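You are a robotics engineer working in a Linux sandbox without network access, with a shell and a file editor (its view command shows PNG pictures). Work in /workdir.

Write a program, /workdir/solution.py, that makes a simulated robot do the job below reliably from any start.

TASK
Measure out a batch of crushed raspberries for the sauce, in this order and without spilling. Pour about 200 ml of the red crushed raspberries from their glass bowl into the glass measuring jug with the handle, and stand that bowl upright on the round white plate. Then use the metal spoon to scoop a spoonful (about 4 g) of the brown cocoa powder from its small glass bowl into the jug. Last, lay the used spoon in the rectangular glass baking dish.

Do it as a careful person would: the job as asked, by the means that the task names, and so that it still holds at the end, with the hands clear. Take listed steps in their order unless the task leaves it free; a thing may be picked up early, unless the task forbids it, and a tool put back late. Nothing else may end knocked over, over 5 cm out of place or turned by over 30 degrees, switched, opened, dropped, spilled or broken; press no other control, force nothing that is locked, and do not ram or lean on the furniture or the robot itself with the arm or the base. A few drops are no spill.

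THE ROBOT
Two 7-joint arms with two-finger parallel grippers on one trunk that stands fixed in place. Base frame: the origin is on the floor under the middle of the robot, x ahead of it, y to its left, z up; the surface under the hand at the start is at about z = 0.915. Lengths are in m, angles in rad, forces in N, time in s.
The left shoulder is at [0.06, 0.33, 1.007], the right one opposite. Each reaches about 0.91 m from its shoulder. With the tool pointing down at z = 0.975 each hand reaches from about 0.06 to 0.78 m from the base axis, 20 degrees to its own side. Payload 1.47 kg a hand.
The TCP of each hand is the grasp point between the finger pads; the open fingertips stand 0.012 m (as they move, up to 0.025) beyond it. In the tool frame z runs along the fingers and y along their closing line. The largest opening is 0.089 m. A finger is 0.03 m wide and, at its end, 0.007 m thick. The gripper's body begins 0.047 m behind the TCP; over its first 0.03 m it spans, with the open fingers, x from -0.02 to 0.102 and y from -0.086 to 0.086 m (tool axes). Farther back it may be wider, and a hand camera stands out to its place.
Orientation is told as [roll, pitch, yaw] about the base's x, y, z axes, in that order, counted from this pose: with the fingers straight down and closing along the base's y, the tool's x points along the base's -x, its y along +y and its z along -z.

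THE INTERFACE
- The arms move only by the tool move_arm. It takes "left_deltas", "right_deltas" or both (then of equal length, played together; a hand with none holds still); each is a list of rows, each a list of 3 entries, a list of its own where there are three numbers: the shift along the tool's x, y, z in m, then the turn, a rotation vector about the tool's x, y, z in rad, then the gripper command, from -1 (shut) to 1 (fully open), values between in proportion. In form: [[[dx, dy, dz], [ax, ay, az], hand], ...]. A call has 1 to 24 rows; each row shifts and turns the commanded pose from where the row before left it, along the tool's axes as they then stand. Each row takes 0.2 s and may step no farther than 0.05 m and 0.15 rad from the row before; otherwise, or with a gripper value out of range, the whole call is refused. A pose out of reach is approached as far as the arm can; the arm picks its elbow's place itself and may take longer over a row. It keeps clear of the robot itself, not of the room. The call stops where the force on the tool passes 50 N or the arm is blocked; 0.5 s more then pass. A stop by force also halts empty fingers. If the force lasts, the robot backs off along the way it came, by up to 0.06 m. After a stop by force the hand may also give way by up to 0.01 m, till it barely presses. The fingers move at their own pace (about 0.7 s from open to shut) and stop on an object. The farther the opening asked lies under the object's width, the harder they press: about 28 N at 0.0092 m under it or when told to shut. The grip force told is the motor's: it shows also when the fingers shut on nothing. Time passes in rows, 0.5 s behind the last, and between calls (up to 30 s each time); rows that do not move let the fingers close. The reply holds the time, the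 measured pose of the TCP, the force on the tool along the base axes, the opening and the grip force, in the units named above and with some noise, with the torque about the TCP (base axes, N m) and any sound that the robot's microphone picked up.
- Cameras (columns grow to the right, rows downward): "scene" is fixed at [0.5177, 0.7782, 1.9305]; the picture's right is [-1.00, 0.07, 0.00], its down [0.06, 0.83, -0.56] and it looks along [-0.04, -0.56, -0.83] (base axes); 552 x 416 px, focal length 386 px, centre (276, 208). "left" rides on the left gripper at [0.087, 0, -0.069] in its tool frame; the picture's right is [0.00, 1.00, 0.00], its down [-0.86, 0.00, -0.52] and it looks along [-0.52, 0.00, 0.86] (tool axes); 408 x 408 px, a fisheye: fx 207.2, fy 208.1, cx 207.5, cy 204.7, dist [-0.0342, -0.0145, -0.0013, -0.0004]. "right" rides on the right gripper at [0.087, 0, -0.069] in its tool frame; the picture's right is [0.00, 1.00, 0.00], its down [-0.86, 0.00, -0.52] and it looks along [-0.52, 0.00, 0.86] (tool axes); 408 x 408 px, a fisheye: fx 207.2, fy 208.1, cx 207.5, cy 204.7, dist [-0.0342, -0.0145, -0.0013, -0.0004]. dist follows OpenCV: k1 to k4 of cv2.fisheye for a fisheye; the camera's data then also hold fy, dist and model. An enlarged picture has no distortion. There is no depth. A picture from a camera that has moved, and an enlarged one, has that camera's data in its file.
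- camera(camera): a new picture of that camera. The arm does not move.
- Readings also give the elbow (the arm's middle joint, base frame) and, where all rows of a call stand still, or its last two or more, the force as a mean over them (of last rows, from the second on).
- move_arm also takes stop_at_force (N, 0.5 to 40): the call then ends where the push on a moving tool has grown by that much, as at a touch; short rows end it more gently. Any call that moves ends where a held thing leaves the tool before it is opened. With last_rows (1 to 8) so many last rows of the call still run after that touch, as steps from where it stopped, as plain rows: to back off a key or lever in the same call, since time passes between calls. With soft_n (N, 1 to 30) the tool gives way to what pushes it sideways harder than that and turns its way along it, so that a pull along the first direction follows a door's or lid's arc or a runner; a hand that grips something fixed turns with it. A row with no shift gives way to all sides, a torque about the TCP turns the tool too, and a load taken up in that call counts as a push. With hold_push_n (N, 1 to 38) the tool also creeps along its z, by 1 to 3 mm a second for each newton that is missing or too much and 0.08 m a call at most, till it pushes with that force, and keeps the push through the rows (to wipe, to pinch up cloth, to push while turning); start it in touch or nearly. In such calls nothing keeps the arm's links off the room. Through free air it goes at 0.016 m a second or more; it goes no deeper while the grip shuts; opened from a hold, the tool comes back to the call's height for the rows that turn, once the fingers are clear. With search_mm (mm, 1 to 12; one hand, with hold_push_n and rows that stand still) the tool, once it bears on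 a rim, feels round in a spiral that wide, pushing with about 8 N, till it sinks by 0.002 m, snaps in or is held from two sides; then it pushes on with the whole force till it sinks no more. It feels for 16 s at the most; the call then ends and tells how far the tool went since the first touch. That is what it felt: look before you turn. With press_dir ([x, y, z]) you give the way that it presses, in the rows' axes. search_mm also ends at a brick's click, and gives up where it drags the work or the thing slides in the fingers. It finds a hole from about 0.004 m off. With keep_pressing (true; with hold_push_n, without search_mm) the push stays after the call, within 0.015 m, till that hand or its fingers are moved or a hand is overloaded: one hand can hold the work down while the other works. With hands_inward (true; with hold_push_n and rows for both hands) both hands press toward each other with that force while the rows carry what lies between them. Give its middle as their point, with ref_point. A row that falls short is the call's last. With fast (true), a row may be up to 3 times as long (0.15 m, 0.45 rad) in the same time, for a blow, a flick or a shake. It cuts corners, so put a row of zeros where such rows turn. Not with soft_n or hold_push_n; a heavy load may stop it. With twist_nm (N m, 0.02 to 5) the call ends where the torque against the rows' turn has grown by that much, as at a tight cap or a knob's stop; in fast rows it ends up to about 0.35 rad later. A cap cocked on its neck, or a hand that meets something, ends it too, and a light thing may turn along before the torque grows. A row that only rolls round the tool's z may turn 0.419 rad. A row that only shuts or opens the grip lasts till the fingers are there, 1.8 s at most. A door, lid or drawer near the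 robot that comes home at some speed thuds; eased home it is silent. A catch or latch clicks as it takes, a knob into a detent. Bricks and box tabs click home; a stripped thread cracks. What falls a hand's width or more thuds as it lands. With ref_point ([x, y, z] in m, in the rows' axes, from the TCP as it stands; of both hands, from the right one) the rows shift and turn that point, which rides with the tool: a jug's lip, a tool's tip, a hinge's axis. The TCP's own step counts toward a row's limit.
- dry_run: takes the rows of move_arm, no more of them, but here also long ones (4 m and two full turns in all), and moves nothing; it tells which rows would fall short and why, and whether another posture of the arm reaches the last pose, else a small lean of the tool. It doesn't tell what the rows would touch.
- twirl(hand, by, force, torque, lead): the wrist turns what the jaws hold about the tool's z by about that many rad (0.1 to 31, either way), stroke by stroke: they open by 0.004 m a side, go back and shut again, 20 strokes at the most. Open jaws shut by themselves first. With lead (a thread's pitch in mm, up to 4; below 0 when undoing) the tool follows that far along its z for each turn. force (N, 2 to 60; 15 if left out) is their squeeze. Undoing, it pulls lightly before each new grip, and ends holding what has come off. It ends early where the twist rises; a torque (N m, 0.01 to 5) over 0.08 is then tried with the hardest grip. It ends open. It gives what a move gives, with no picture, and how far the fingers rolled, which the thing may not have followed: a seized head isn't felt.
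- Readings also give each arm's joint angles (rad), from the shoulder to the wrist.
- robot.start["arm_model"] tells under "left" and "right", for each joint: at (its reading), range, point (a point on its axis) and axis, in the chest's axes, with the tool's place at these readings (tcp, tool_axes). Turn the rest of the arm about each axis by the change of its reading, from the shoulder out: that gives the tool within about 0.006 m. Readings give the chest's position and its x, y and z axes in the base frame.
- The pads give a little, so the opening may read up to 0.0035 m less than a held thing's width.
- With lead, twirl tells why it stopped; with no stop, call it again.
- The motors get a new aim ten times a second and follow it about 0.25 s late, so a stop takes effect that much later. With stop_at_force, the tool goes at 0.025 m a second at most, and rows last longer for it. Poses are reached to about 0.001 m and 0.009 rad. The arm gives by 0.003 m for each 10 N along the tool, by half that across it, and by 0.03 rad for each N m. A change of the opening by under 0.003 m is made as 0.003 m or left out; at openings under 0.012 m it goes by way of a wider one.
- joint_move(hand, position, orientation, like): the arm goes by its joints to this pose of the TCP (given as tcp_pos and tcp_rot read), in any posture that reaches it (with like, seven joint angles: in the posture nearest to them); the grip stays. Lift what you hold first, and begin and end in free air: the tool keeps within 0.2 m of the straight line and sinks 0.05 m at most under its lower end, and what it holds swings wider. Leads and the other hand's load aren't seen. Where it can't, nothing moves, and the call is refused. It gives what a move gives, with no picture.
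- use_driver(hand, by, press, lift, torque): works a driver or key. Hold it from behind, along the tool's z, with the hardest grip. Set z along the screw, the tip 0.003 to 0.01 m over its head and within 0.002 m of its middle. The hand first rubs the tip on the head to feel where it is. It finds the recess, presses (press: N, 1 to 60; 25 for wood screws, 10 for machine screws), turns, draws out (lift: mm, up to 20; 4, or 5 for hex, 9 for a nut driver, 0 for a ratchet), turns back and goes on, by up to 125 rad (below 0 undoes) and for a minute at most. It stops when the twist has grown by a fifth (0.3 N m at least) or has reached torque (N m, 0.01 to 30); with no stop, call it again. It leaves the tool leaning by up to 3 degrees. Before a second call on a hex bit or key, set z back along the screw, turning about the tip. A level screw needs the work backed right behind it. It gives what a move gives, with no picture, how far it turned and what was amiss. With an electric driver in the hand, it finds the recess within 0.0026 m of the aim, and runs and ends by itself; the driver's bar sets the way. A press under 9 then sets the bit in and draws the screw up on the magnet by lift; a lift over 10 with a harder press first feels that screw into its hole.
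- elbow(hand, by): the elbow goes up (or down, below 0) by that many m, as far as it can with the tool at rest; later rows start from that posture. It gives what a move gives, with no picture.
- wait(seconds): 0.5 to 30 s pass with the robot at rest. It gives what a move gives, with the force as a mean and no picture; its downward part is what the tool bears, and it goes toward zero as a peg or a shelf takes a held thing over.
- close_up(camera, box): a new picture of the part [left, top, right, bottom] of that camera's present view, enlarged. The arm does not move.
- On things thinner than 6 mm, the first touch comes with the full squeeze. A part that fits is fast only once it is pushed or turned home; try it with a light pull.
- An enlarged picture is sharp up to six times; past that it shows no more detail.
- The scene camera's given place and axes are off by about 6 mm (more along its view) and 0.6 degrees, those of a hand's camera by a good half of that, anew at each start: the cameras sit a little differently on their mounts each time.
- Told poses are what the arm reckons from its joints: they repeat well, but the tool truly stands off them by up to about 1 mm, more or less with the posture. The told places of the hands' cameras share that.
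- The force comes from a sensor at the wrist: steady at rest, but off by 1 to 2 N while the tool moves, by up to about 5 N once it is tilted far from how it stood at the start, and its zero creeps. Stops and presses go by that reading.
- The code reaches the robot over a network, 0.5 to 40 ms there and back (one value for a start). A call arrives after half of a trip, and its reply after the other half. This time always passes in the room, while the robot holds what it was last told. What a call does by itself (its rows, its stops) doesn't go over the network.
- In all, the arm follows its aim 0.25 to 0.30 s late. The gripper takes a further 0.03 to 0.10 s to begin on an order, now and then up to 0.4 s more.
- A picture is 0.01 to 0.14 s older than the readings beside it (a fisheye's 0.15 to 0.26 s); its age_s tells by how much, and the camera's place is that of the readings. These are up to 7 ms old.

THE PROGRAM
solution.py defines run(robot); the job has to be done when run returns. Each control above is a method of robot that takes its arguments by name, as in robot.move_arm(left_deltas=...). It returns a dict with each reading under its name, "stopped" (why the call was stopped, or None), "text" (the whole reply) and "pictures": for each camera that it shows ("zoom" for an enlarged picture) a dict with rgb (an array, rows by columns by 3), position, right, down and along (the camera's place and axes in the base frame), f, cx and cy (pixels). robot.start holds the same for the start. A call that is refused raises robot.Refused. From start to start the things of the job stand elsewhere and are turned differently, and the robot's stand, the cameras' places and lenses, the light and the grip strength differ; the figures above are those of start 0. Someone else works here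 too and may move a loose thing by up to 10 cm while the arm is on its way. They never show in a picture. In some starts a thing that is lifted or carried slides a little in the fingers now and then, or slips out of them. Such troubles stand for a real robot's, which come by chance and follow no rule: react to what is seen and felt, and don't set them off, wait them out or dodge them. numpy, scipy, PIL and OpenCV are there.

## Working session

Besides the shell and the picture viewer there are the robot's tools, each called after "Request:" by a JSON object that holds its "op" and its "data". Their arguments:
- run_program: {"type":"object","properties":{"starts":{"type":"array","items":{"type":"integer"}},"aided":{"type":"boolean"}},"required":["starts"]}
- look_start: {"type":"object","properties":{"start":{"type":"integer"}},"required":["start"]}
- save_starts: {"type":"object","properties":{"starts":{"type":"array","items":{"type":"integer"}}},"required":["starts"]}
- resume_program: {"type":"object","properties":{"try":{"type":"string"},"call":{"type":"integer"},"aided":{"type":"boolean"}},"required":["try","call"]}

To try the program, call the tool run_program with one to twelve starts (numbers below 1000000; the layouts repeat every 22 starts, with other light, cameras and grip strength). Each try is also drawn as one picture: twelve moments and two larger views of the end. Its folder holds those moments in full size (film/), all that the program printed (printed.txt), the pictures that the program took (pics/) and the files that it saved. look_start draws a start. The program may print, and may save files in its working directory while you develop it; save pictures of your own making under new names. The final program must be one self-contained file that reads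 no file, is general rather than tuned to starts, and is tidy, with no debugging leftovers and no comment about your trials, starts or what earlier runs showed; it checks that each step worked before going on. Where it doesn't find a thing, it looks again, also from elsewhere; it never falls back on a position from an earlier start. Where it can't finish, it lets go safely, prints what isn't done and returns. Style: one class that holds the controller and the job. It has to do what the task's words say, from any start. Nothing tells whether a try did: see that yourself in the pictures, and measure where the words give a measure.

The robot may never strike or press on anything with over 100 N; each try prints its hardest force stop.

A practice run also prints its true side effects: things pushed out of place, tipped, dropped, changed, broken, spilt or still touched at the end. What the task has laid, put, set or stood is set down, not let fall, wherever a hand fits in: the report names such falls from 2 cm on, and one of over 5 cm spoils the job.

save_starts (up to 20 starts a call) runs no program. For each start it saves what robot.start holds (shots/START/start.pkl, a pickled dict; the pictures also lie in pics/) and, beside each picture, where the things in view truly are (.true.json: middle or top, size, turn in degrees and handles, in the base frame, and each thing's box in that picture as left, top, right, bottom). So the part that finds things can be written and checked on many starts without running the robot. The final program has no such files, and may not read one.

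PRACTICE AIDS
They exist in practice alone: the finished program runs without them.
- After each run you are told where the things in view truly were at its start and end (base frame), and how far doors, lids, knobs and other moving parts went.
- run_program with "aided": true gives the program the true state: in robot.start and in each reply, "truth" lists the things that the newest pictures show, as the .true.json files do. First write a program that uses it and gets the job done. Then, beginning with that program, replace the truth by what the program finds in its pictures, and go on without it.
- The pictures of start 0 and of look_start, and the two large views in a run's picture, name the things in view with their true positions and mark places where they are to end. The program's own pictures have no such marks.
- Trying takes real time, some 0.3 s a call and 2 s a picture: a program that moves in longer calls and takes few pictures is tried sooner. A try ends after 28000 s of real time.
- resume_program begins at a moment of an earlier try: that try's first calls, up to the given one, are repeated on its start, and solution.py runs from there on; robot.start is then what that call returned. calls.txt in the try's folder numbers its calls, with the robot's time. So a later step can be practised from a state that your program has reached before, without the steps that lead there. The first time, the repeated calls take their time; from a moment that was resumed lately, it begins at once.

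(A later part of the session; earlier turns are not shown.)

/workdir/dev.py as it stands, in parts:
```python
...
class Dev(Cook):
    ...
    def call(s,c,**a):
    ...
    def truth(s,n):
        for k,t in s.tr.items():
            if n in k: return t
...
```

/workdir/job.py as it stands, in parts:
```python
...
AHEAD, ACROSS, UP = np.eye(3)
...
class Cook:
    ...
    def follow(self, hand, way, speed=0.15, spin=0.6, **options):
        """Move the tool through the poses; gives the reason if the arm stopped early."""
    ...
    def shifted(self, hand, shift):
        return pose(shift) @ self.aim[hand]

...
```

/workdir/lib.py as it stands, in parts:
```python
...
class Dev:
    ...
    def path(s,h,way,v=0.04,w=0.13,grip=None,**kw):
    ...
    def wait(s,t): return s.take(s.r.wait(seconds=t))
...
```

Request:
{"op": "run_program", "data": {"starts": [1030,1031,1032,1021,1023,1028,1012,1014,1016,1017,1020,1022]}}

```text
start 1030: the program ran to its end; ended at 253 s after 184 calls; force stops 0; side effects: none; picture: runs/040_start1030/film.png
truly, at the start (base frame, m): empty glass bowl middle [0.418, 0.084, 0.955], turned 106.0 degrees; glass measuring jug middle [0.437, -0.146, 0.972], turned 3.0 degrees; side plate middle [0.85, 0.092, 0.925], turned 18.0 degrees; spoon middle [0.517, -0.422, 0.924], turned -78.0 degrees; small bowl of cocoa middle [0.636, -0.165, 0.94], turned 84.0 degrees; glass baking dish middle [0.453, 0.462, 0.941], turned 106.0 degrees
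truly, at the end (base frame, m): empty glass bowl middle [0.84, 0.091, 0.961], turned 64.0 degrees; glass measuring jug middle [0.437, -0.146, 0.972], turned 3.0 degrees; side plate middle [0.85, 0.092, 0.925], turned 18.0 degrees; spoon middle [0.426, 0.428, 0.929], turned 90.0 degrees; small bowl of cocoa middle [0.636, -0.165, 0.94], turned 84.0 degrees; glass baking dish middle [0.453, 0.462, 0.941], turned 106.0 degrees
truly, parts that move: bowl drawer slides from 0 (shut) to 390 (open) mm: 0 at the start, 0 to 0 on the way, 0 at the end; work lamp button slides from 0 (shut) to 2 (open) mm: -0 at the start, -0 to -0 on the way, -0 at the end
Done: the jug holds about 196 ml of raspberries and 3.8 g of cocoa.

start 1031: the program ran to its end; ended at 242 s after 182 calls; force stops 0; side effects: none; picture: runs/040_start1031/film.png
truly, at the start (base frame, m): empty glass bowl middle [0.61, 0.074, 0.955], turned 7.0 degrees; glass measuring jug middle [0.497, -0.133, 0.972], turned -9.0 degrees; side plate middle [0.897, 0.005, 0.925], turned 165.0 degrees; spoon middle [0.597, -0.384, 0.924], turned 22.0 degrees; small bowl of cocoa middle [0.7, -0.13, 0.94], turned -180.0 degrees; glass baking dish middle [0.618, 0.348, 0.941], turned -8.0 degrees
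truly, at the end (base frame, m): empty glass bowl middle [0.879, 0.013, 0.961], turned 18.0 degrees; glass measuring jug middle [0.497, -0.133, 0.972], turned -9.0 degrees; side plate middle [0.897, 0.005, 0.925], turned 165.0 degrees; spoon middle [0.591, 0.326, 0.929], turned 23.0 degrees; small bowl of cocoa middle [0.7, -0.13, 0.94], turned 180.0 degrees; glass baking dish middle [0.618, 0.348, 0.941], turned -8.0 degrees
truly, parts that move: work lamp button slides from 0 (shut) to 2 (open) mm: -0 at the start, -0 to -0 on the way, -0 at the end; baking drawer slides from 0 (shut) to 390 (open) mm: 0 at the start, 0 to 0 on the way, 0 at the end
Done: the jug holds about 197 ml of raspberries and 3.5 g of cocoa.

start 1032: the program ran to its end; ended at 216 s after 155 calls; force stops 0; side effects: none; picture: runs/040_start1032/film.png
truly, at the start (base frame, m): empty glass bowl middle [0.55, 0.05, 0.955], turned 90.0 degrees; glass measuring jug middle [0.459, -0.178, 0.972], turned 87.0 degrees; side plate middle [0.774, -0.011, 0.925], turned 174.0 degrees; spoon middle [0.644, -0.384, 0.924], turned -89.0 degrees; small bowl of cocoa middle [0.692, -0.194, 0.94], turned -2.0 degrees; glass baking dish middle [0.633, 0.328, 0.941], turned -172.0 degrees
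truly, at the end (base frame, m): empty glass bowl middle [0.773, -0.011, 0.961], turned 47.0 degrees; glass measuring jug middle [0.459, -0.178, 0.972], turned 87.0 degrees; side plate middle [0.774, -0.011, 0.925], turned 174.0 degrees; spoon middle [0.609, 0.324, 0.929], turned 37.0 degrees; small bowl of cocoa middle [0.692, -0.194, 0.94], turned -2.0 degrees; glass baking dish middle [0.633, 0.328, 0.941], turned -172.0 degrees
truly, parts that move: baking drawer slides from 0 (shut) to 390 (open) mm: 0 at the start, 0 to 0 on the way, 0 at the end; bowl drawer slides from 0 (shut) to 390 (open) mm: 0 at the start, 0 to 0 on the way, 0 at the end; work lamp button slides from 0 (shut) to 2 (open) mm: -0 at the start, -0 to -0 on the way, -0 at the end
Done: the jug holds about 201 ml of raspberries and 3.6 g of cocoa.

start 1021: the program ran to its end; ended at 204 s after 155 calls; force stops 0; side effects: none; picture: runs/040_start1021/film.png
truly, at the start (base frame, m): empty glass bowl middle [0.55, 0.05, 0.955], turned 90.0 degrees; glass measuring jug middle [0.509, -0.163, 0.972], turned -15.0 degrees; side plate middle [0.841, 0.04, 0.925], turned 71.0 degrees; spoon middle [0.576, -0.549, 0.924], turned 26.0 degrees; small bowl of cocoa middle [0.7, -0.18, 0.94], turned 180.0 degrees; glass baking dish middle [0.6, 0.3, 0.941], turned 180.0 degrees
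truly, at the end (base frame, m): empty glass bowl middle [0.827, 0.045, 0.961], turned 59.0 degrees; glass measuring jug middle [0.509, -0.163, 0.972], turned -15.0 degrees; side plate middle [0.841, 0.04, 0.925], turned 71.0 degrees; spoon middle [0.599, 0.298, 0.929], turned 30.0 degrees; small bowl of cocoa middle [0.7, -0.18, 0.94], turned 180.0 degrees; glass baking dish middle [0.6, 0.3, 0.941], turned -180.0 degrees
truly, parts that move: baking drawer slides from 0 (shut) to 390 (open) mm: 0 at the start, 0 to 0 on the way, 0 at the end; bowl drawer slides from 0 (shut) to 390 (open) mm: 0 at the start, 0 to 0 on the way, 0 at the end; work lamp button slides from 0 (shut) to 2 (open) mm: -0 at the start, -0 to -0 on the way, -0 at the end
Done: the jug holds about 198 ml of raspberries and 4.5 g of cocoa.

start 1023: the program ran to its end; ended at 560 s after 393 calls; force stops 0; side effects: spilled 23 ml or g; something was spilt; picture: runs/040_start1023/film.png
truly, at the start (base frame, m): empty glass bowl middle [0.582, 0.059, 0.955], turned -106.0 degrees; glass measuring jug middle [0.53, -0.177, 0.972], turned 90.0 degrees; side plate middle [0.905, -0.021, 0.925], turned 143.0 degrees; spoon middle [0.591, -0.357, 0.924], turned 173.0 degrees; small bowl of cocoa middle [0.689, -0.204, 0.94], turned -73.0 degrees; glass baking dish middle [0.588, 0.409, 0.941], turned 97.0 degrees
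truly, at the end (base frame, m): empty glass bowl middle [0.896, -0.024, 0.961], turned -66.0 degrees; glass measuring jug middle [0.53, -0.177, 0.972], turned 90.0 degrees; side plate middle [0.905, -0.021, 0.925], turned 143.0 degrees; spoon middle [0.592, 0.409, 0.929], turned 82.0 degrees; small bowl of cocoa middle [0.689, -0.204, 0.94], turned -73.0 degrees; glass baking dish middle [0.588, 0.409, 0.941], turned 97.0 degrees
truly, parts that move: baking drawer slides from 0 (shut) to 390 (open) mm: 0 at the start, 0 to 0 on the way, 0 at the end; bowl drawer slides from 0 (shut) to 390 (open) mm: 0 at the start, 0 to 0 on the way, 0 at the end; work lamp button slides from 0 (shut) to 2 (open) mm: -0 at the start, -0 to -0 on the way, -0 at the end
Done: the jug holds about 200 ml of raspberries and 3.9 g of cocoa.

start 1028: the program ran to its end; ended at 322 s after 235 calls; force stops 0; side effects: none; picture: runs/040_start1028/film.png
truly, at the start (base frame, m): empty glass bowl middle [0.689, 0.143, 0.955], turned -171.0 degrees; glass measuring jug middle [0.48, -0.204, 0.972], turned 95.0 degrees; side plate middle [0.914, 0.146, 0.925], turned 1.0 degrees; spoon middle [0.544, -0.44, 0.924], turned -88.0 degrees; small bowl of cocoa middle [0.505, 0.016, 0.94], turned 153.0 degrees; glass baking dish middle [0.586, 0.447, 0.941], turned -4.0 degrees
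truly, at the end (base frame, m): empty glass bowl middle [0.896, 0.149, 0.961], turned -169.0 degrees; glass measuring jug middle [0.48, -0.204, 0.972], turned 95.0 degrees; side plate middle [0.914, 0.146, 0.925], turned 1.0 degrees; spoon middle [0.581, 0.444, 0.929], turned -36.0 degrees; small bowl of cocoa middle [0.505, 0.016, 0.94], turned 153.0 degrees; glass baking dish middle [0.586, 0.447, 0.941], turned -4.0 degrees
truly, parts that move: bowl drawer slides from 0 (shut) to 390 (open) mm: 0 at the start, 0 to 0 on the way, 0 at the end; baking drawer slides from 0 (shut) to 390 (open) mm: 0 at the start, 0 to 0 on the way, 0 at the end; work lamp button slides from 0 (shut) to 2 (open) mm: -0 at the start, -0 to -0 on the way, -0 at the end
Done: the jug holds about 198 ml of raspberries and 4.0 g of cocoa.

start 1012: the program ran to its end; ended at 245 s after 182 calls; force stops 0; side effects: none; picture: runs/040_start1012/film.png
truly, at the start (base frame, m): empty glass bowl middle [0.483, 0.183, 0.955], turned 89.0 degrees; glass measuring jug middle [0.384, -0.058, 0.972], turned 85.0 degrees; side plate middle [0.758, 0.149, 0.925], turned 93.0 degrees; spoon middle [0.477, -0.284, 0.924], turned -81.0 degrees; small bowl of cocoa middle [0.631, -0.032, 0.94], turned -6.0 degrees; glass baking dish middle [0.478, 0.482, 0.941], turned -4.0 degrees
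truly, at the end (base frame, m): empty glass bowl middle [0.761, 0.153, 0.961], turned 133.0 degrees; glass measuring jug middle [0.384, -0.058, 0.972], turned 85.0 degrees; side plate middle [0.758, 0.149, 0.925], turned 93.0 degrees; spoon middle [0.476, 0.48, 0.929], turned -34.0 degrees; small bowl of cocoa middle [0.631, -0.032, 0.94], turned -5.0 degrees; glass baking dish middle [0.478, 0.482, 0.941], turned -4.0 degrees
truly, parts that move: baking drawer slides from 0 (shut) to 390 (open) mm: 0 at the start, 0 to 0 on the way, 0 at the end; bowl drawer slides from 0 (shut) to 390 (open) mm: 0 at the start, 0 to 0 on the way, 0 at the end; work lamp button slides from 0 (shut) to 2 (open) mm: -0 at the start, -0 to -0 on the way, -0 at the end
Done: the jug holds about 202 ml of raspberries and 3.6 g of cocoa.

start 1014: the program ran to its end; ended at 287 s after 205 calls; force stops 0; side effects: none; picture: runs/040_start1014/film.png
truly, at the start (base frame, m): empty glass bowl middle [0.308, 0.099, 0.955], turned 15.0 degrees; glass measuring jug middle [0.38, -0.127, 0.972], turned 90.0 degrees; side plate middle [0.746, 0.011, 0.925], turned 175.0 degrees; spoon middle [0.492, -0.349, 0.924], turned 58.0 degrees; small bowl of cocoa middle [0.532, -0.118, 0.94], turned -100.0 degrees; glass baking dish middle [0.561, 0.39, 0.941], turned 174.0 degrees
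truly, at the end (base frame, m): empty glass bowl middle [0.747, 0.008, 0.961], turned 105.0 degrees; glass measuring jug middle [0.38, -0.127, 0.972], turned 90.0 degrees; side plate middle [0.746, 0.011, 0.925], turned 175.0 degrees; spoon middle [0.56, 0.388, 0.929], turned -37.0 degrees; small bowl of cocoa middle [0.531, -0.115, 0.94], turned -104.0 degrees; glass baking dish middle [0.561, 0.39, 0.941], turned 174.0 degrees; rechargeable work lamp middle [0.675, -0.463, 1.146], turned 90.0 degrees
truly, parts that move: work lamp button slides from 0 (shut) to 2 (open) mm: -0 at the start, -0 to -0 on the way, -0 at the end
Done: the jug holds about 201 ml of raspberries and 5.0 g of cocoa.

start 1016: the program ran to its end; ended at 275 s after 203 calls; force stops 0; side effects: none; picture: runs/040_start1016/film.png
truly, at the start (base frame, m): empty glass bowl middle [0.458, 0.311, 0.955], turned -84.0 degrees; glass measuring jug middle [0.38, 0.073, 0.972], turned 90.0 degrees; side plate middle [0.757, 0.259, 0.925], turned -55.0 degrees; spoon middle [0.348, -0.242, 0.924], turned 165.0 degrees; small bowl of cocoa middle [0.55, 0.07, 0.94], turned 180.0 degrees; glass baking dish middle [0.45, 0.55, 0.941], turned 180.0 degrees
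truly, at the end (base frame, m): empty glass bowl middle [0.757, 0.26, 0.961], turned -39.0 degrees; glass measuring jug middle [0.38, 0.073, 0.972], turned 90.0 degrees; side plate middle [0.757, 0.259, 0.925], turned -55.0 degrees; spoon middle [0.449, 0.547, 0.929], turned -15.0 degrees; small bowl of cocoa middle [0.55, 0.074, 0.94], turned 179.0 degrees; glass baking dish middle [0.45, 0.55, 0.941], turned -180.0 degrees
truly, parts that move: work lamp button slides from 0 (shut) to 2 (open) mm: -0 at the start, -0 to -0 on the way, -0 at the end
Done: the jug holds about 202 ml of raspberries and 3.8 g of cocoa.

start 1017: the program ran to its end; ended at 317 s after 217 calls; force stops 0; side effects: none; picture: runs/040_start1017/film.png
truly, at the start (base frame, m): empty glass bowl middle [0.45, 0.019, 0.955], turned 7.0 degrees; glass measuring jug middle [0.534, -0.229, 0.972], turned -10.0 degrees; side plate middle [0.856, -0.019, 0.925], turned 54.0 degrees; spoon middle [0.441, -0.442, 0.924], turned -125.0 degrees; small bowl of cocoa middle [0.647, -0.392, 0.94], turned 9.0 degrees; glass baking dish middle [0.54, 0.294, 0.941], turned -2.0 degrees
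truly, at the end (base frame, m): empty glass bowl middle [0.848, -0.025, 0.961], turned 4.0 degrees; glass measuring jug middle [0.524, -0.143, 0.972], turned -4.0 degrees; side plate middle [0.856, -0.019, 0.925], turned 54.0 degrees; spoon middle [0.539, 0.296, 0.929], turned 10.0 degrees; small bowl of cocoa middle [0.649, -0.385, 0.94], turned 16.0 degrees; glass baking dish middle [0.54, 0.294, 0.941], turned -2.0 degrees
Done: the jug holds about 198 ml of raspberries and 4.3 g of cocoa.

start 1020: the program ran to its end; ended at 212 s after 160 calls; force stops 0; side effects: none; picture: runs/040_start1020/film.png
truly, at the start (base frame, m): empty glass bowl middle [0.55, 0.05, 0.955], turned 90.0 degrees; glass measuring jug middle [0.463, -0.261, 0.972], turned -120.0 degrees; side plate middle [0.806, 0.001, 0.925], turned 91.0 degrees; spoon middle [0.628, -0.439, 0.924], turned -89.0 degrees; small bowl of cocoa middle [0.685, -0.254, 0.94], turned -82.0 degrees; glass baking dish middle [0.491, 0.365, 0.941], turned 88.0 degrees
truly, at the end (base frame, m): empty glass bowl middle [0.802, 0.005, 0.961], turned 105.0 degrees; glass measuring jug middle [0.463, -0.261, 0.972], turned -120.0 degrees; side plate middle [0.806, 0.001, 0.925], turned 91.0 degrees; spoon middle [0.492, 0.365, 0.929], turned 73.0 degrees; small bowl of cocoa middle [0.684, -0.254, 0.94], turned -84.0 degrees; glass baking dish middle [0.491, 0.365, 0.941], turned 88.0 degrees
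truly, parts that move: baking drawer slides from 0 (shut) to 390 (open) mm: 0 at the start, 0 to 0 on the way, 0 at the end; bowl drawer slides from 0 (shut) to 390 (open) mm: 0 at the start, 0 to 0 on the way, 0 at the end; work lamp button slides from 0 (shut) to 2 (open) mm: -0 at the start, -0 to -0 on the way, -0 at the end
Done: the jug holds about 198 ml of raspberries and 4.5 g of cocoa.

start 1022: the program ran to its end; ended at 296 s after 232 calls; force stops 0; side effects: none; picture: runs/040_start1022/film.png
truly, at the start (base frame, m): empty glass bowl middle [0.495, -0.354, 0.955], turned 45.0 degrees; glass measuring jug middle [0.32, -0.5, 0.972], turned 45.0 degrees; side plate middle [0.643, -0.516, 0.925], turned 45.0 degrees; spoon middle [0.13, -0.618, 0.924], turned -162.0 degrees; small bowl of cocoa middle [0.451, -0.583, 0.94], turned -45.0 degrees; glass baking dish middle [0.707, -0.212, 0.941], turned 135.0 degrees
truly, at the end (base frame, m): empty glass bowl middle [0.642, -0.517, 0.961], turned 31.0 degrees; glass measuring jug middle [0.32, -0.5, 0.972], turned 45.0 degrees; side plate middle [0.643, -0.516, 0.925], turned 45.0 degrees; spoon middle [0.704, -0.212, 0.929], turned -15.0 degrees; small bowl of cocoa middle [0.451, -0.583, 0.94], turned -45.0 degrees; glass baking dish middle [0.707, -0.212, 0.941], turned 135.0 degrees; colander middle [0.622, 0.481, 0.992], turned 45.0 degrees
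truly, parts that move: baking drawer slides from 0 (shut) to 390 (open) mm: 0 at the start, 0 to 0 on the way, 0 at the end; bowl drawer slides from 0 (shut) to 390 (open) mm: 0 at the start, 0 to 0 on the way, 0 at the end; work lamp button slides from 0 (shut) to 2 (open) mm: -0 at the start, -0 to -0 on the way, -0 at the end
Done: the jug holds about 200 ml of raspberries and 3.2 g of cocoa.
```

```bash
cd /workdir; ls runs/040_start1023 runs/040_start1023/film; ls runs/040_start1023/pics | wc -l; head -c 600 runs/040_start1023/calls.txt; grep -v "camera\|close_up" runs/040_start1023/calls.txt | cut -c1-130 | sed -n 1,110p
```

```text
runs/040_start1023:
calls.txt
film
film.png
pics
printed.txt
solution.py

runs/040_start1023/film:
00_0s.png
01_39s.png
02_58s.png
03_92s.png
04_122s.png
05_173s.png
06_212s.png
07_287s.png
08_388s.png
09_483s.png
10_512s.png
11_560s.png
294
1 5.5 s move_arm
2 6.8 s move_arm
3 8.6 s elbow
4 9.5 s move_arm
5 9.5 s camera
6 14.9 s move_arm
7 15.8 s move_arm
8 16.9 s elbow
9 17.8 s move_arm
10 17.9 s camera
11 20.6 s move_arm
12 22.0 s elbow
13 24.8 s move_arm
14 26.4 s elbow
15 28.1 s move_arm
16 29.1 s elbow
17 30.1 s move_arm
18 30.1 s camera
19 32.9 s move_arm
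20 34.4 s elbow
21 37.5 s move_arm
22 39.1 s elbow
23 40.0 s move_arm
24 40.0 s camera
25 40.0 s camera
26 40.7 s close_up
27 40.7 s close_up
28 40.7 s close_up
29 41.2 s close_up
30 41.2 s close_up
31 41.3 s close_up
32 41.7 s close_up
33 41.7 s close_up
34 41.7 s close_up1 5.5 s move_arm
2 6.8 s move_arm
3 8.6 s elbow
4 9.5 s move_arm
6 14.9 s move_arm
7 15.8 s move_arm
8 16.9 s elbow
9 17.8 s move_arm
11 20.6 s move_arm
12 22.0 s elbow
13 24.8 s move_arm
14 26.4 s elbow
15 28.1 s move_arm
16 29.1 s elbow
17 30.1 s move_arm
19 32.9 s move_arm
20 34.4 s elbow
21 37.5 s move_arm
22 39.1 s elbow
23 40.0 s move_arm
54 57.6 s move_arm
55 58.9 s move_arm
56 59.9 s elbow
57 60.6 s move_arm
60 61.7 s move_arm
62 62.5 s move_arm
63 65.1 s move_arm
64 66.4 s move_arm
65 67.5 s move_arm
66 69.7 s move_arm
67 70.7 s wait
68 76.1 s move_arm
69 77.2 s move_arm
70 81.2 s move_arm
71 82.7 s elbow
72 83.8 s move_arm
73 85.7 s elbow
74 86.7 s move_arm
76 90.7 s move_arm
77 92.1 s elbow
78 93.7 s move_arm
79 95.5 s elbow
80 96.5 s move_arm
82 99.3 s move_arm
83 100.7 s elbow
84 103.8 s move_arm
85 105.4 s elbow
86 107.1 s move_arm
87 108.2 s elbow
88 109.2 s move_arm
90 111.8 s move_arm
91 113.2 s elbow
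92 116.2 s move_arm
93 117.9 s elbow
94 119.3 s move_arm
95 120.2 s elbow
96 121.1 s move_arm
105 129.0 s move_arm
106 130.3 s move_arm
107 131.1 s move_arm
109 132.1 s move_arm
111 132.9 s move_arm
112 135.4 s move_arm
113 136.8 s move_arm
114 137.9 s move_arm
115 141.1 s move_arm
117 143.3 s move_arm
118 144.6 s move_arm
124 149.1 s move_arm
128 152.8 s move_arm
129 154.5 s move_arm
130 156.5 s wait
131 158.6 s wait
132 160.6 s wait
136 162.3 s move_arm
137 164.3 s wait
138 166.4 s wait
139 168.4 s wait
143 173.2 s move_arm
145 179.5 s move_arm
146 181.6 s move_arm
147 182.5 s elbow
149 186.5 s move_arm
150 188.7 s move_arm
151 190.8 s move_arm
152 192.4 s move_arm
153 193.4 s move_arm
155 198.9 s move_arm
156 200.4 s move_arm
157 201.5 s elbow
161 209.3 s move_arm
162 211.2 s move_arm
163 212.5 s elbow
164 215.2 s move_arm
165 215.9 s move_arm
167 217.1 s move_arm
169 217.9 s move_arm
170 220.4 s move_arm
171 222.6 s move_arm
172 224.5 s move_arm
173 226.8 s move_arm
175 230.1 s move_arm
176 232.3 s move_arm
182 235.3 s move_arm
183 237.1 s move_arm
184 238.2 s move_arm
185 239.8 s move_arm
186 240.7 s move_arm
188 250.3 s move_arm
189 251.2 s move_arm
```

View /workdir/runs/040_start1023/film.png

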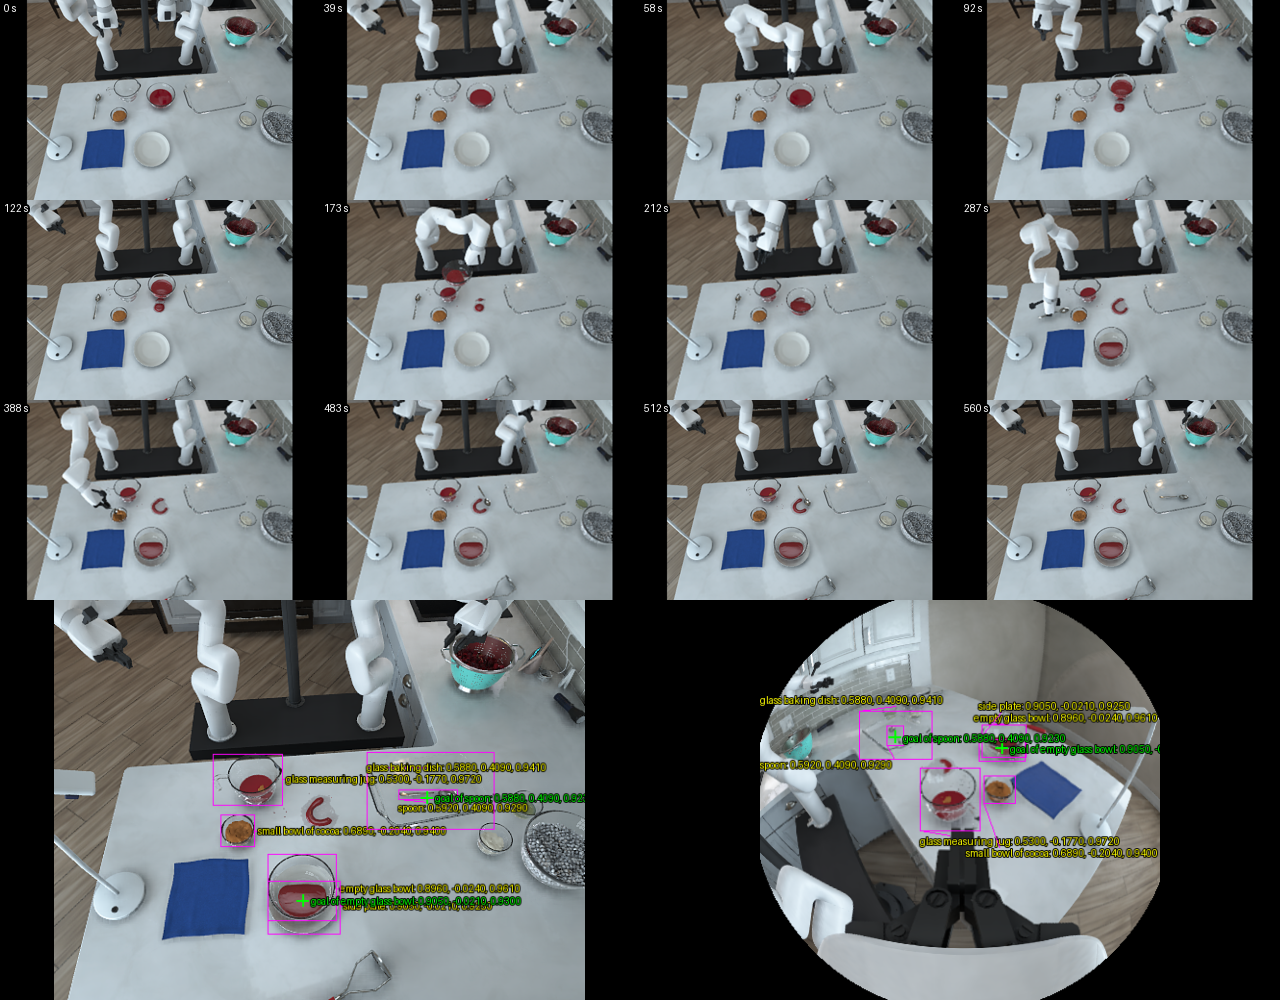

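```bash
cd /workdir; cp solution.py old/solution_040.py; ls runs/040_start1023/pics | sed -n 40,60p; cat > solution.py <<'E'
import numpy as np
def run(robot):
    s=robot.start
    print({k:v for k,v in s.items() if k.startswith('right') or k in('clock','stopped')})
    print(s.get('text'))
    for t in s.get('truth',[]):
        if 'empty' in t['name']: print(t)
    for i in range(3):
        r=robot.wait(seconds=0.5); r=robot.camera(camera='scene')
        print(r['clock'],[t for t in r['truth'] if 'empty' in t['name']])
E
```

```text
043_zoom.png
044_zoom.json
044_zoom.png
045_zoom.json
045_zoom.png
046_zoom.json
046_zoom.png
047_zoom.json
047_zoom.png
049_zoom.json
049_zoom.png
050_zoom.json
050_zoom.png
051_zoom.json
051_zoom.png
052_zoom.json
052_zoom.png
053_zoom.json
053_zoom.png
054_zoom.json
054_zoom.png
```

Request:
{"op": "resume_program", "data": {"try": "040_start1023", "call": 66, "aided": true}}

```text
start 1023: the program crashed; ended at 71 s after 2 calls; force stops 0; side effects: spilled 26 ml or g; something was spilt; picture: runs/041_start1023/film.png
truly, at the start (base frame, m): empty glass bowl middle [0.582, 0.059, 0.955], turned -106.0 degrees; glass measuring jug middle [0.53, -0.177, 0.972], turned 90.0 degrees; side plate middle [0.905, -0.021, 0.925], turned 143.0 degrees; spoon middle [0.591, -0.357, 0.924], turned 173.0 degrees; small bowl of cocoa middle [0.689, -0.204, 0.94], turned -73.0 degrees; glass baking dish middle [0.588, 0.409, 0.941], turned 97.0 degrees
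truly, at the end (base frame, m): empty glass bowl middle [0.504, 0.073, 0.955], turned -107.0 degrees; glass measuring jug middle [0.53, -0.177, 0.972], turned 90.0 degrees; side plate middle [0.905, -0.021, 0.925], turned 143.0 degrees; spoon middle [0.591, -0.357, 0.924], turned 173.0 degrees; small bowl of cocoa middle [0.689, -0.204, 0.94], turned -73.0 degrees; glass baking dish middle [0.588, 0.409, 0.941], turned 97.0 degrees; baking drawer middle [0.594, 0.225, 0.778], slid to 0.0 (shut 0.0, open 0.39)
truly, parts that move: baking drawer slides from 0 (shut) to 390 (open) mm: 0 at the start, 0 to 0 on the way, 0 at the end; bowl drawer slides from 0 (shut) to 390 (open) mm: 0 at the start, 0 to 0 on the way, 0 at the end
{'stopped': 'stopped in row 8 (right hand): the held thing left the tool; the commanded pose is now the measured one', 'clock': 69.7, 'right_tcp_pos': [0.505, 0.0813, 1.0945], 'right_tcp_rot': [0.281, -0.002, -1.829], 'right_force': [0.0, -0.4, 0.4], 'right_torque': [0.07, 0.03, 0.04], 'right_gripper_width': 0.0, 'right_gripper_force': 23.2, 'right_joint angles': [0.37, 0.421, 0.661, 1.251, -0.522, 1.466, -0.304], 'right_elbow': [0.1948, -0.243, 1.2571], "right joints allow a turn about the tool's z of": [3.491, -2.967]}
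clock: 69.7
left_tcp_pos: [0.3357, 0.4606, 1.3135]
left_tcp_rot: [0.044, 1.276, 2.295]
left_force: [-1.2, -1.7, -1.2]
left_torque: [-0.13, -0.3, 0.27]
left_gripper_width: 0.0
left_gripper_force: 23.1
left_joint angles: [-0.723, -0.443, -0.394, 1.922, 1.11, 1.984, -1.62]
left_elbow: [-0.0151, 0.291, 1.292]
right_tcp_pos: [0.505, 0.0813, 1.0945]
right_tcp_rot: [0.281, -0.002, -1.829]
right_force: [0.0, -0.4, 0.4]
right_torque: [0.07, 0.03, 0.04]
right_gripper_width: 0.0
right_gripper_force: 23.2
right_joint angles: [0.37, 0.421, 0.661, 1.251, -0.522, 1.466, -0.304]
right_elbow: [0.1948, -0.243, 1.2571]
right joints allow a turn about the tool's z of: [3.491, -2.967]
chest position: [0.0, -0.0001, 1.0069]
chest axes: [[1.0, 0.0, 0.0], [0.0, 1.0, 0.0], [0.0, 0.0, 1.0]]
stopped in row 8 (right hand): the held thing left the tool; the commanded pose is now the measured one
{'name': 'empty glass bowl', 'centre': [0.504, 0.073, 0.955], 'size': [0.18, 0.175, 0.079], 'yaw': -107.0, 'tilt': 0, 'foot_top_z': [0.915, 0.994]}
Traceback (most recent call last):
  File "solution.py", line 10, in run
    print(r['clock'],[t for t in r['truth'] if 'empty' in t['name']])
          ~^^^^^^^^^
KeyError: 'clock'
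```

```bash
cd /workdir; cat > solution.py <<'E'
import sys; sys.path.insert(0,'/workdir')
from dev import *
def run(robot):
    d=Dev(robot); h='right'
    def show(tag):
        d.call('camera',camera='right'); t=d.truth('empty glass')
        print(tag,d.now['clock'],d.now['right_tcp_pos'],d.now['right_force'],d.now['right_torque'],d.now['right_gripper_width'],d.now['right_gripper_force'],t['centre'],t['tilt'],t['foot_top_z'])
    d.opening[h]=0.0
    show('start')
    for dz in (0.006,0.009,0.01,0.01,0.02,0.02,0.02,0.02,0.025,0,0,0):
        st=d.follow(h,[d.shifted(h,dz*UP)],speed=0.03 if dz<0.01 else 0.08); show(dz)
        if st: print(st); break
E
```

```text
(no output)
```

Request:
{"op": "resume_program", "data": {"try": "040_start1023", "call": 64, "aided": true}}

```text
start 1023: the program ran to its end; ended at 78 s after 28 calls; force stops 0; side effects: spare bowl is still touched; picture: runs/042_start1023/film.png
truly, at the start (base frame, m): empty glass bowl middle [0.582, 0.059, 0.955], turned -106.0 degrees; glass measuring jug middle [0.53, -0.177, 0.972], turned 90.0 degrees; side plate middle [0.905, -0.021, 0.925], turned 143.0 degrees; spoon middle [0.591, -0.357, 0.924], turned 173.0 degrees; small bowl of cocoa middle [0.689, -0.204, 0.94], turned -73.0 degrees; glass baking dish middle [0.588, 0.409, 0.941], turned 97.0 degrees
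truly, at the end (base frame, m): empty glass bowl middle [0.571, 0.058, 1.049], turned -105.0 degrees; glass measuring jug middle [0.53, -0.177, 0.972], turned 90.0 degrees; side plate middle [0.905, -0.021, 0.925], turned 143.0 degrees; spoon middle [0.591, -0.357, 0.924], turned 173.0 degrees; small bowl of cocoa middle [0.689, -0.204, 0.94], turned -73.0 degrees; glass baking dish middle [0.588, 0.409, 0.941], turned 97.0 degrees; baking drawer middle [0.594, 0.225, 0.778], slid to 0.0 (shut 0.0, open 0.39)
truly, parts that move: baking drawer slides from 0 (shut) to 390 (open) mm: 0 at the start, 0 to 0 on the way, 0 at the end; bowl drawer slides from 0 (shut) to 390 (open) mm: 0 at the start, 0 to 0 on the way, 0 at the end
start 66.4 [0.5051, 0.0817, 0.9776] [-1.9, -1.6, 0.2] [0.12, 0.53, -0.04] 0.0043 26.2 [0.584, 0.06, 0.955] 1 [0.914, 0.996]
0.006 67.3 [0.5048, 0.0819, 0.9805] [-0.2, 0.0, -8.1] [0.2, 0.64, 0.02] 0.0043 27.4 [0.584, 0.061, 0.957] 0 [0.917, 0.998]
0.009 68.3 [0.5047, 0.0826, 0.9936] [-0.2, -0.5, -8.6] [0.27, 0.64, 0.05] 0.0043 26.7 [0.584, 0.061, 0.972] 1 [0.93, 1.014]
0.01 69.1 [0.5038, 0.0815, 1.0021] [-0.3, -0.4, -8.6] [0.23, 0.66, 0.05] 0.0043 26.5 [0.583, 0.06, 0.981] 1 [0.939, 1.023]
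0.01 70.0 [0.5044, 0.0821, 1.0129] [0.0, -0.2, -8.1] [0.22, 0.68, 0.02] 0.0043 26.3 [0.584, 0.061, 0.991] 2 [0.949, 1.033]
0.02 70.9 [0.5037, 0.0828, 1.0331] [0.3, -0.2, -8.4] [0.22, 0.72, 0.02] 0.0043 26.6 [0.584, 0.062, 1.012] 2 [0.97, 1.054]
0.02 72.4 [0.504, 0.0823, 1.0544] [0.1, 0.0, -7.3] [0.23, 0.59, 0.03] 0.0124 28.1 [0.57, 0.058, 0.984] 22 [0.905, 1.062]
0.02 74.1 [0.5041, 0.0827, 1.0738] [-0.4, -0.1, -8.1] [0.24, 0.57, 0.03] 0.0127 28.5 [0.572, 0.059, 1.004] 22 [0.926, 1.081]
0.02 75.1 [0.5033, 0.0819, 1.0937] [0.2, -0.2, -8.1] [0.23, 0.64, 0.02] 0.0127 27.7 [0.571, 0.058, 1.024] 22 [0.946, 1.101]
0.025 76.0 [0.5032, 0.0826, 1.118] [-0.4, 0.0, -8.3] [0.21, 0.61, 0.01] 0.0124 27.5 [0.571, 0.058, 1.048] 22 [0.97, 1.126]
0 76.8 [0.5034, 0.0824, 1.1184] [-0.1, -0.1, -7.9] [0.24, 0.63, 0.03] 0.0124 28.1 [0.571, 0.058, 1.049] 22 [0.971, 1.126]
0 77.6 [0.5034, 0.0823, 1.1184] [0.0, -0.1, -8.1] [0.23, 0.63, 0.02] 0.0124 27.8 [0.571, 0.058, 1.049] 22 [0.971, 1.126]
0 78.3 [0.5034, 0.0823, 1.1184] [-0.2, 0.0, -8.1] [0.23, 0.61, 0.03] 0.0124 27.9 [0.571, 0.058, 1.049] 22 [0.971, 1.126]
```

```bash
cd /workdir; ls; cat build.sh; wc -l src/*.py job.py; diff job.py old/solution_040.py && echo same; cp job.py solution.py; ls runs | tail -20
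```

```text
__pycache__
build.sh
dev.py
job.py
kin.py
lib.py
old
pics
runs
shots
solution.py
src
start0
tools
view
#!/bin/sh
cat /workdir/src/*.py > /workdir/job.py
   164 src/a1_head.py
   285 src/a2_shapes.py
   297 src/b_motion.py
   262 src/c1_look.py
   186 src/c2_plan.py
   338 src/d_job.py
  1532 job.py
  3064 total
same
039_start365
039_start369
039_start379
039_start383
039_start388
039_start393
040_start1012
040_start1014
040_start1016
040_start1017
040_start1020
040_start1021
040_start1022
040_start1023
040_start1028
040_start1030
040_start1031
040_start1032
041_start1023
042_start1023
```

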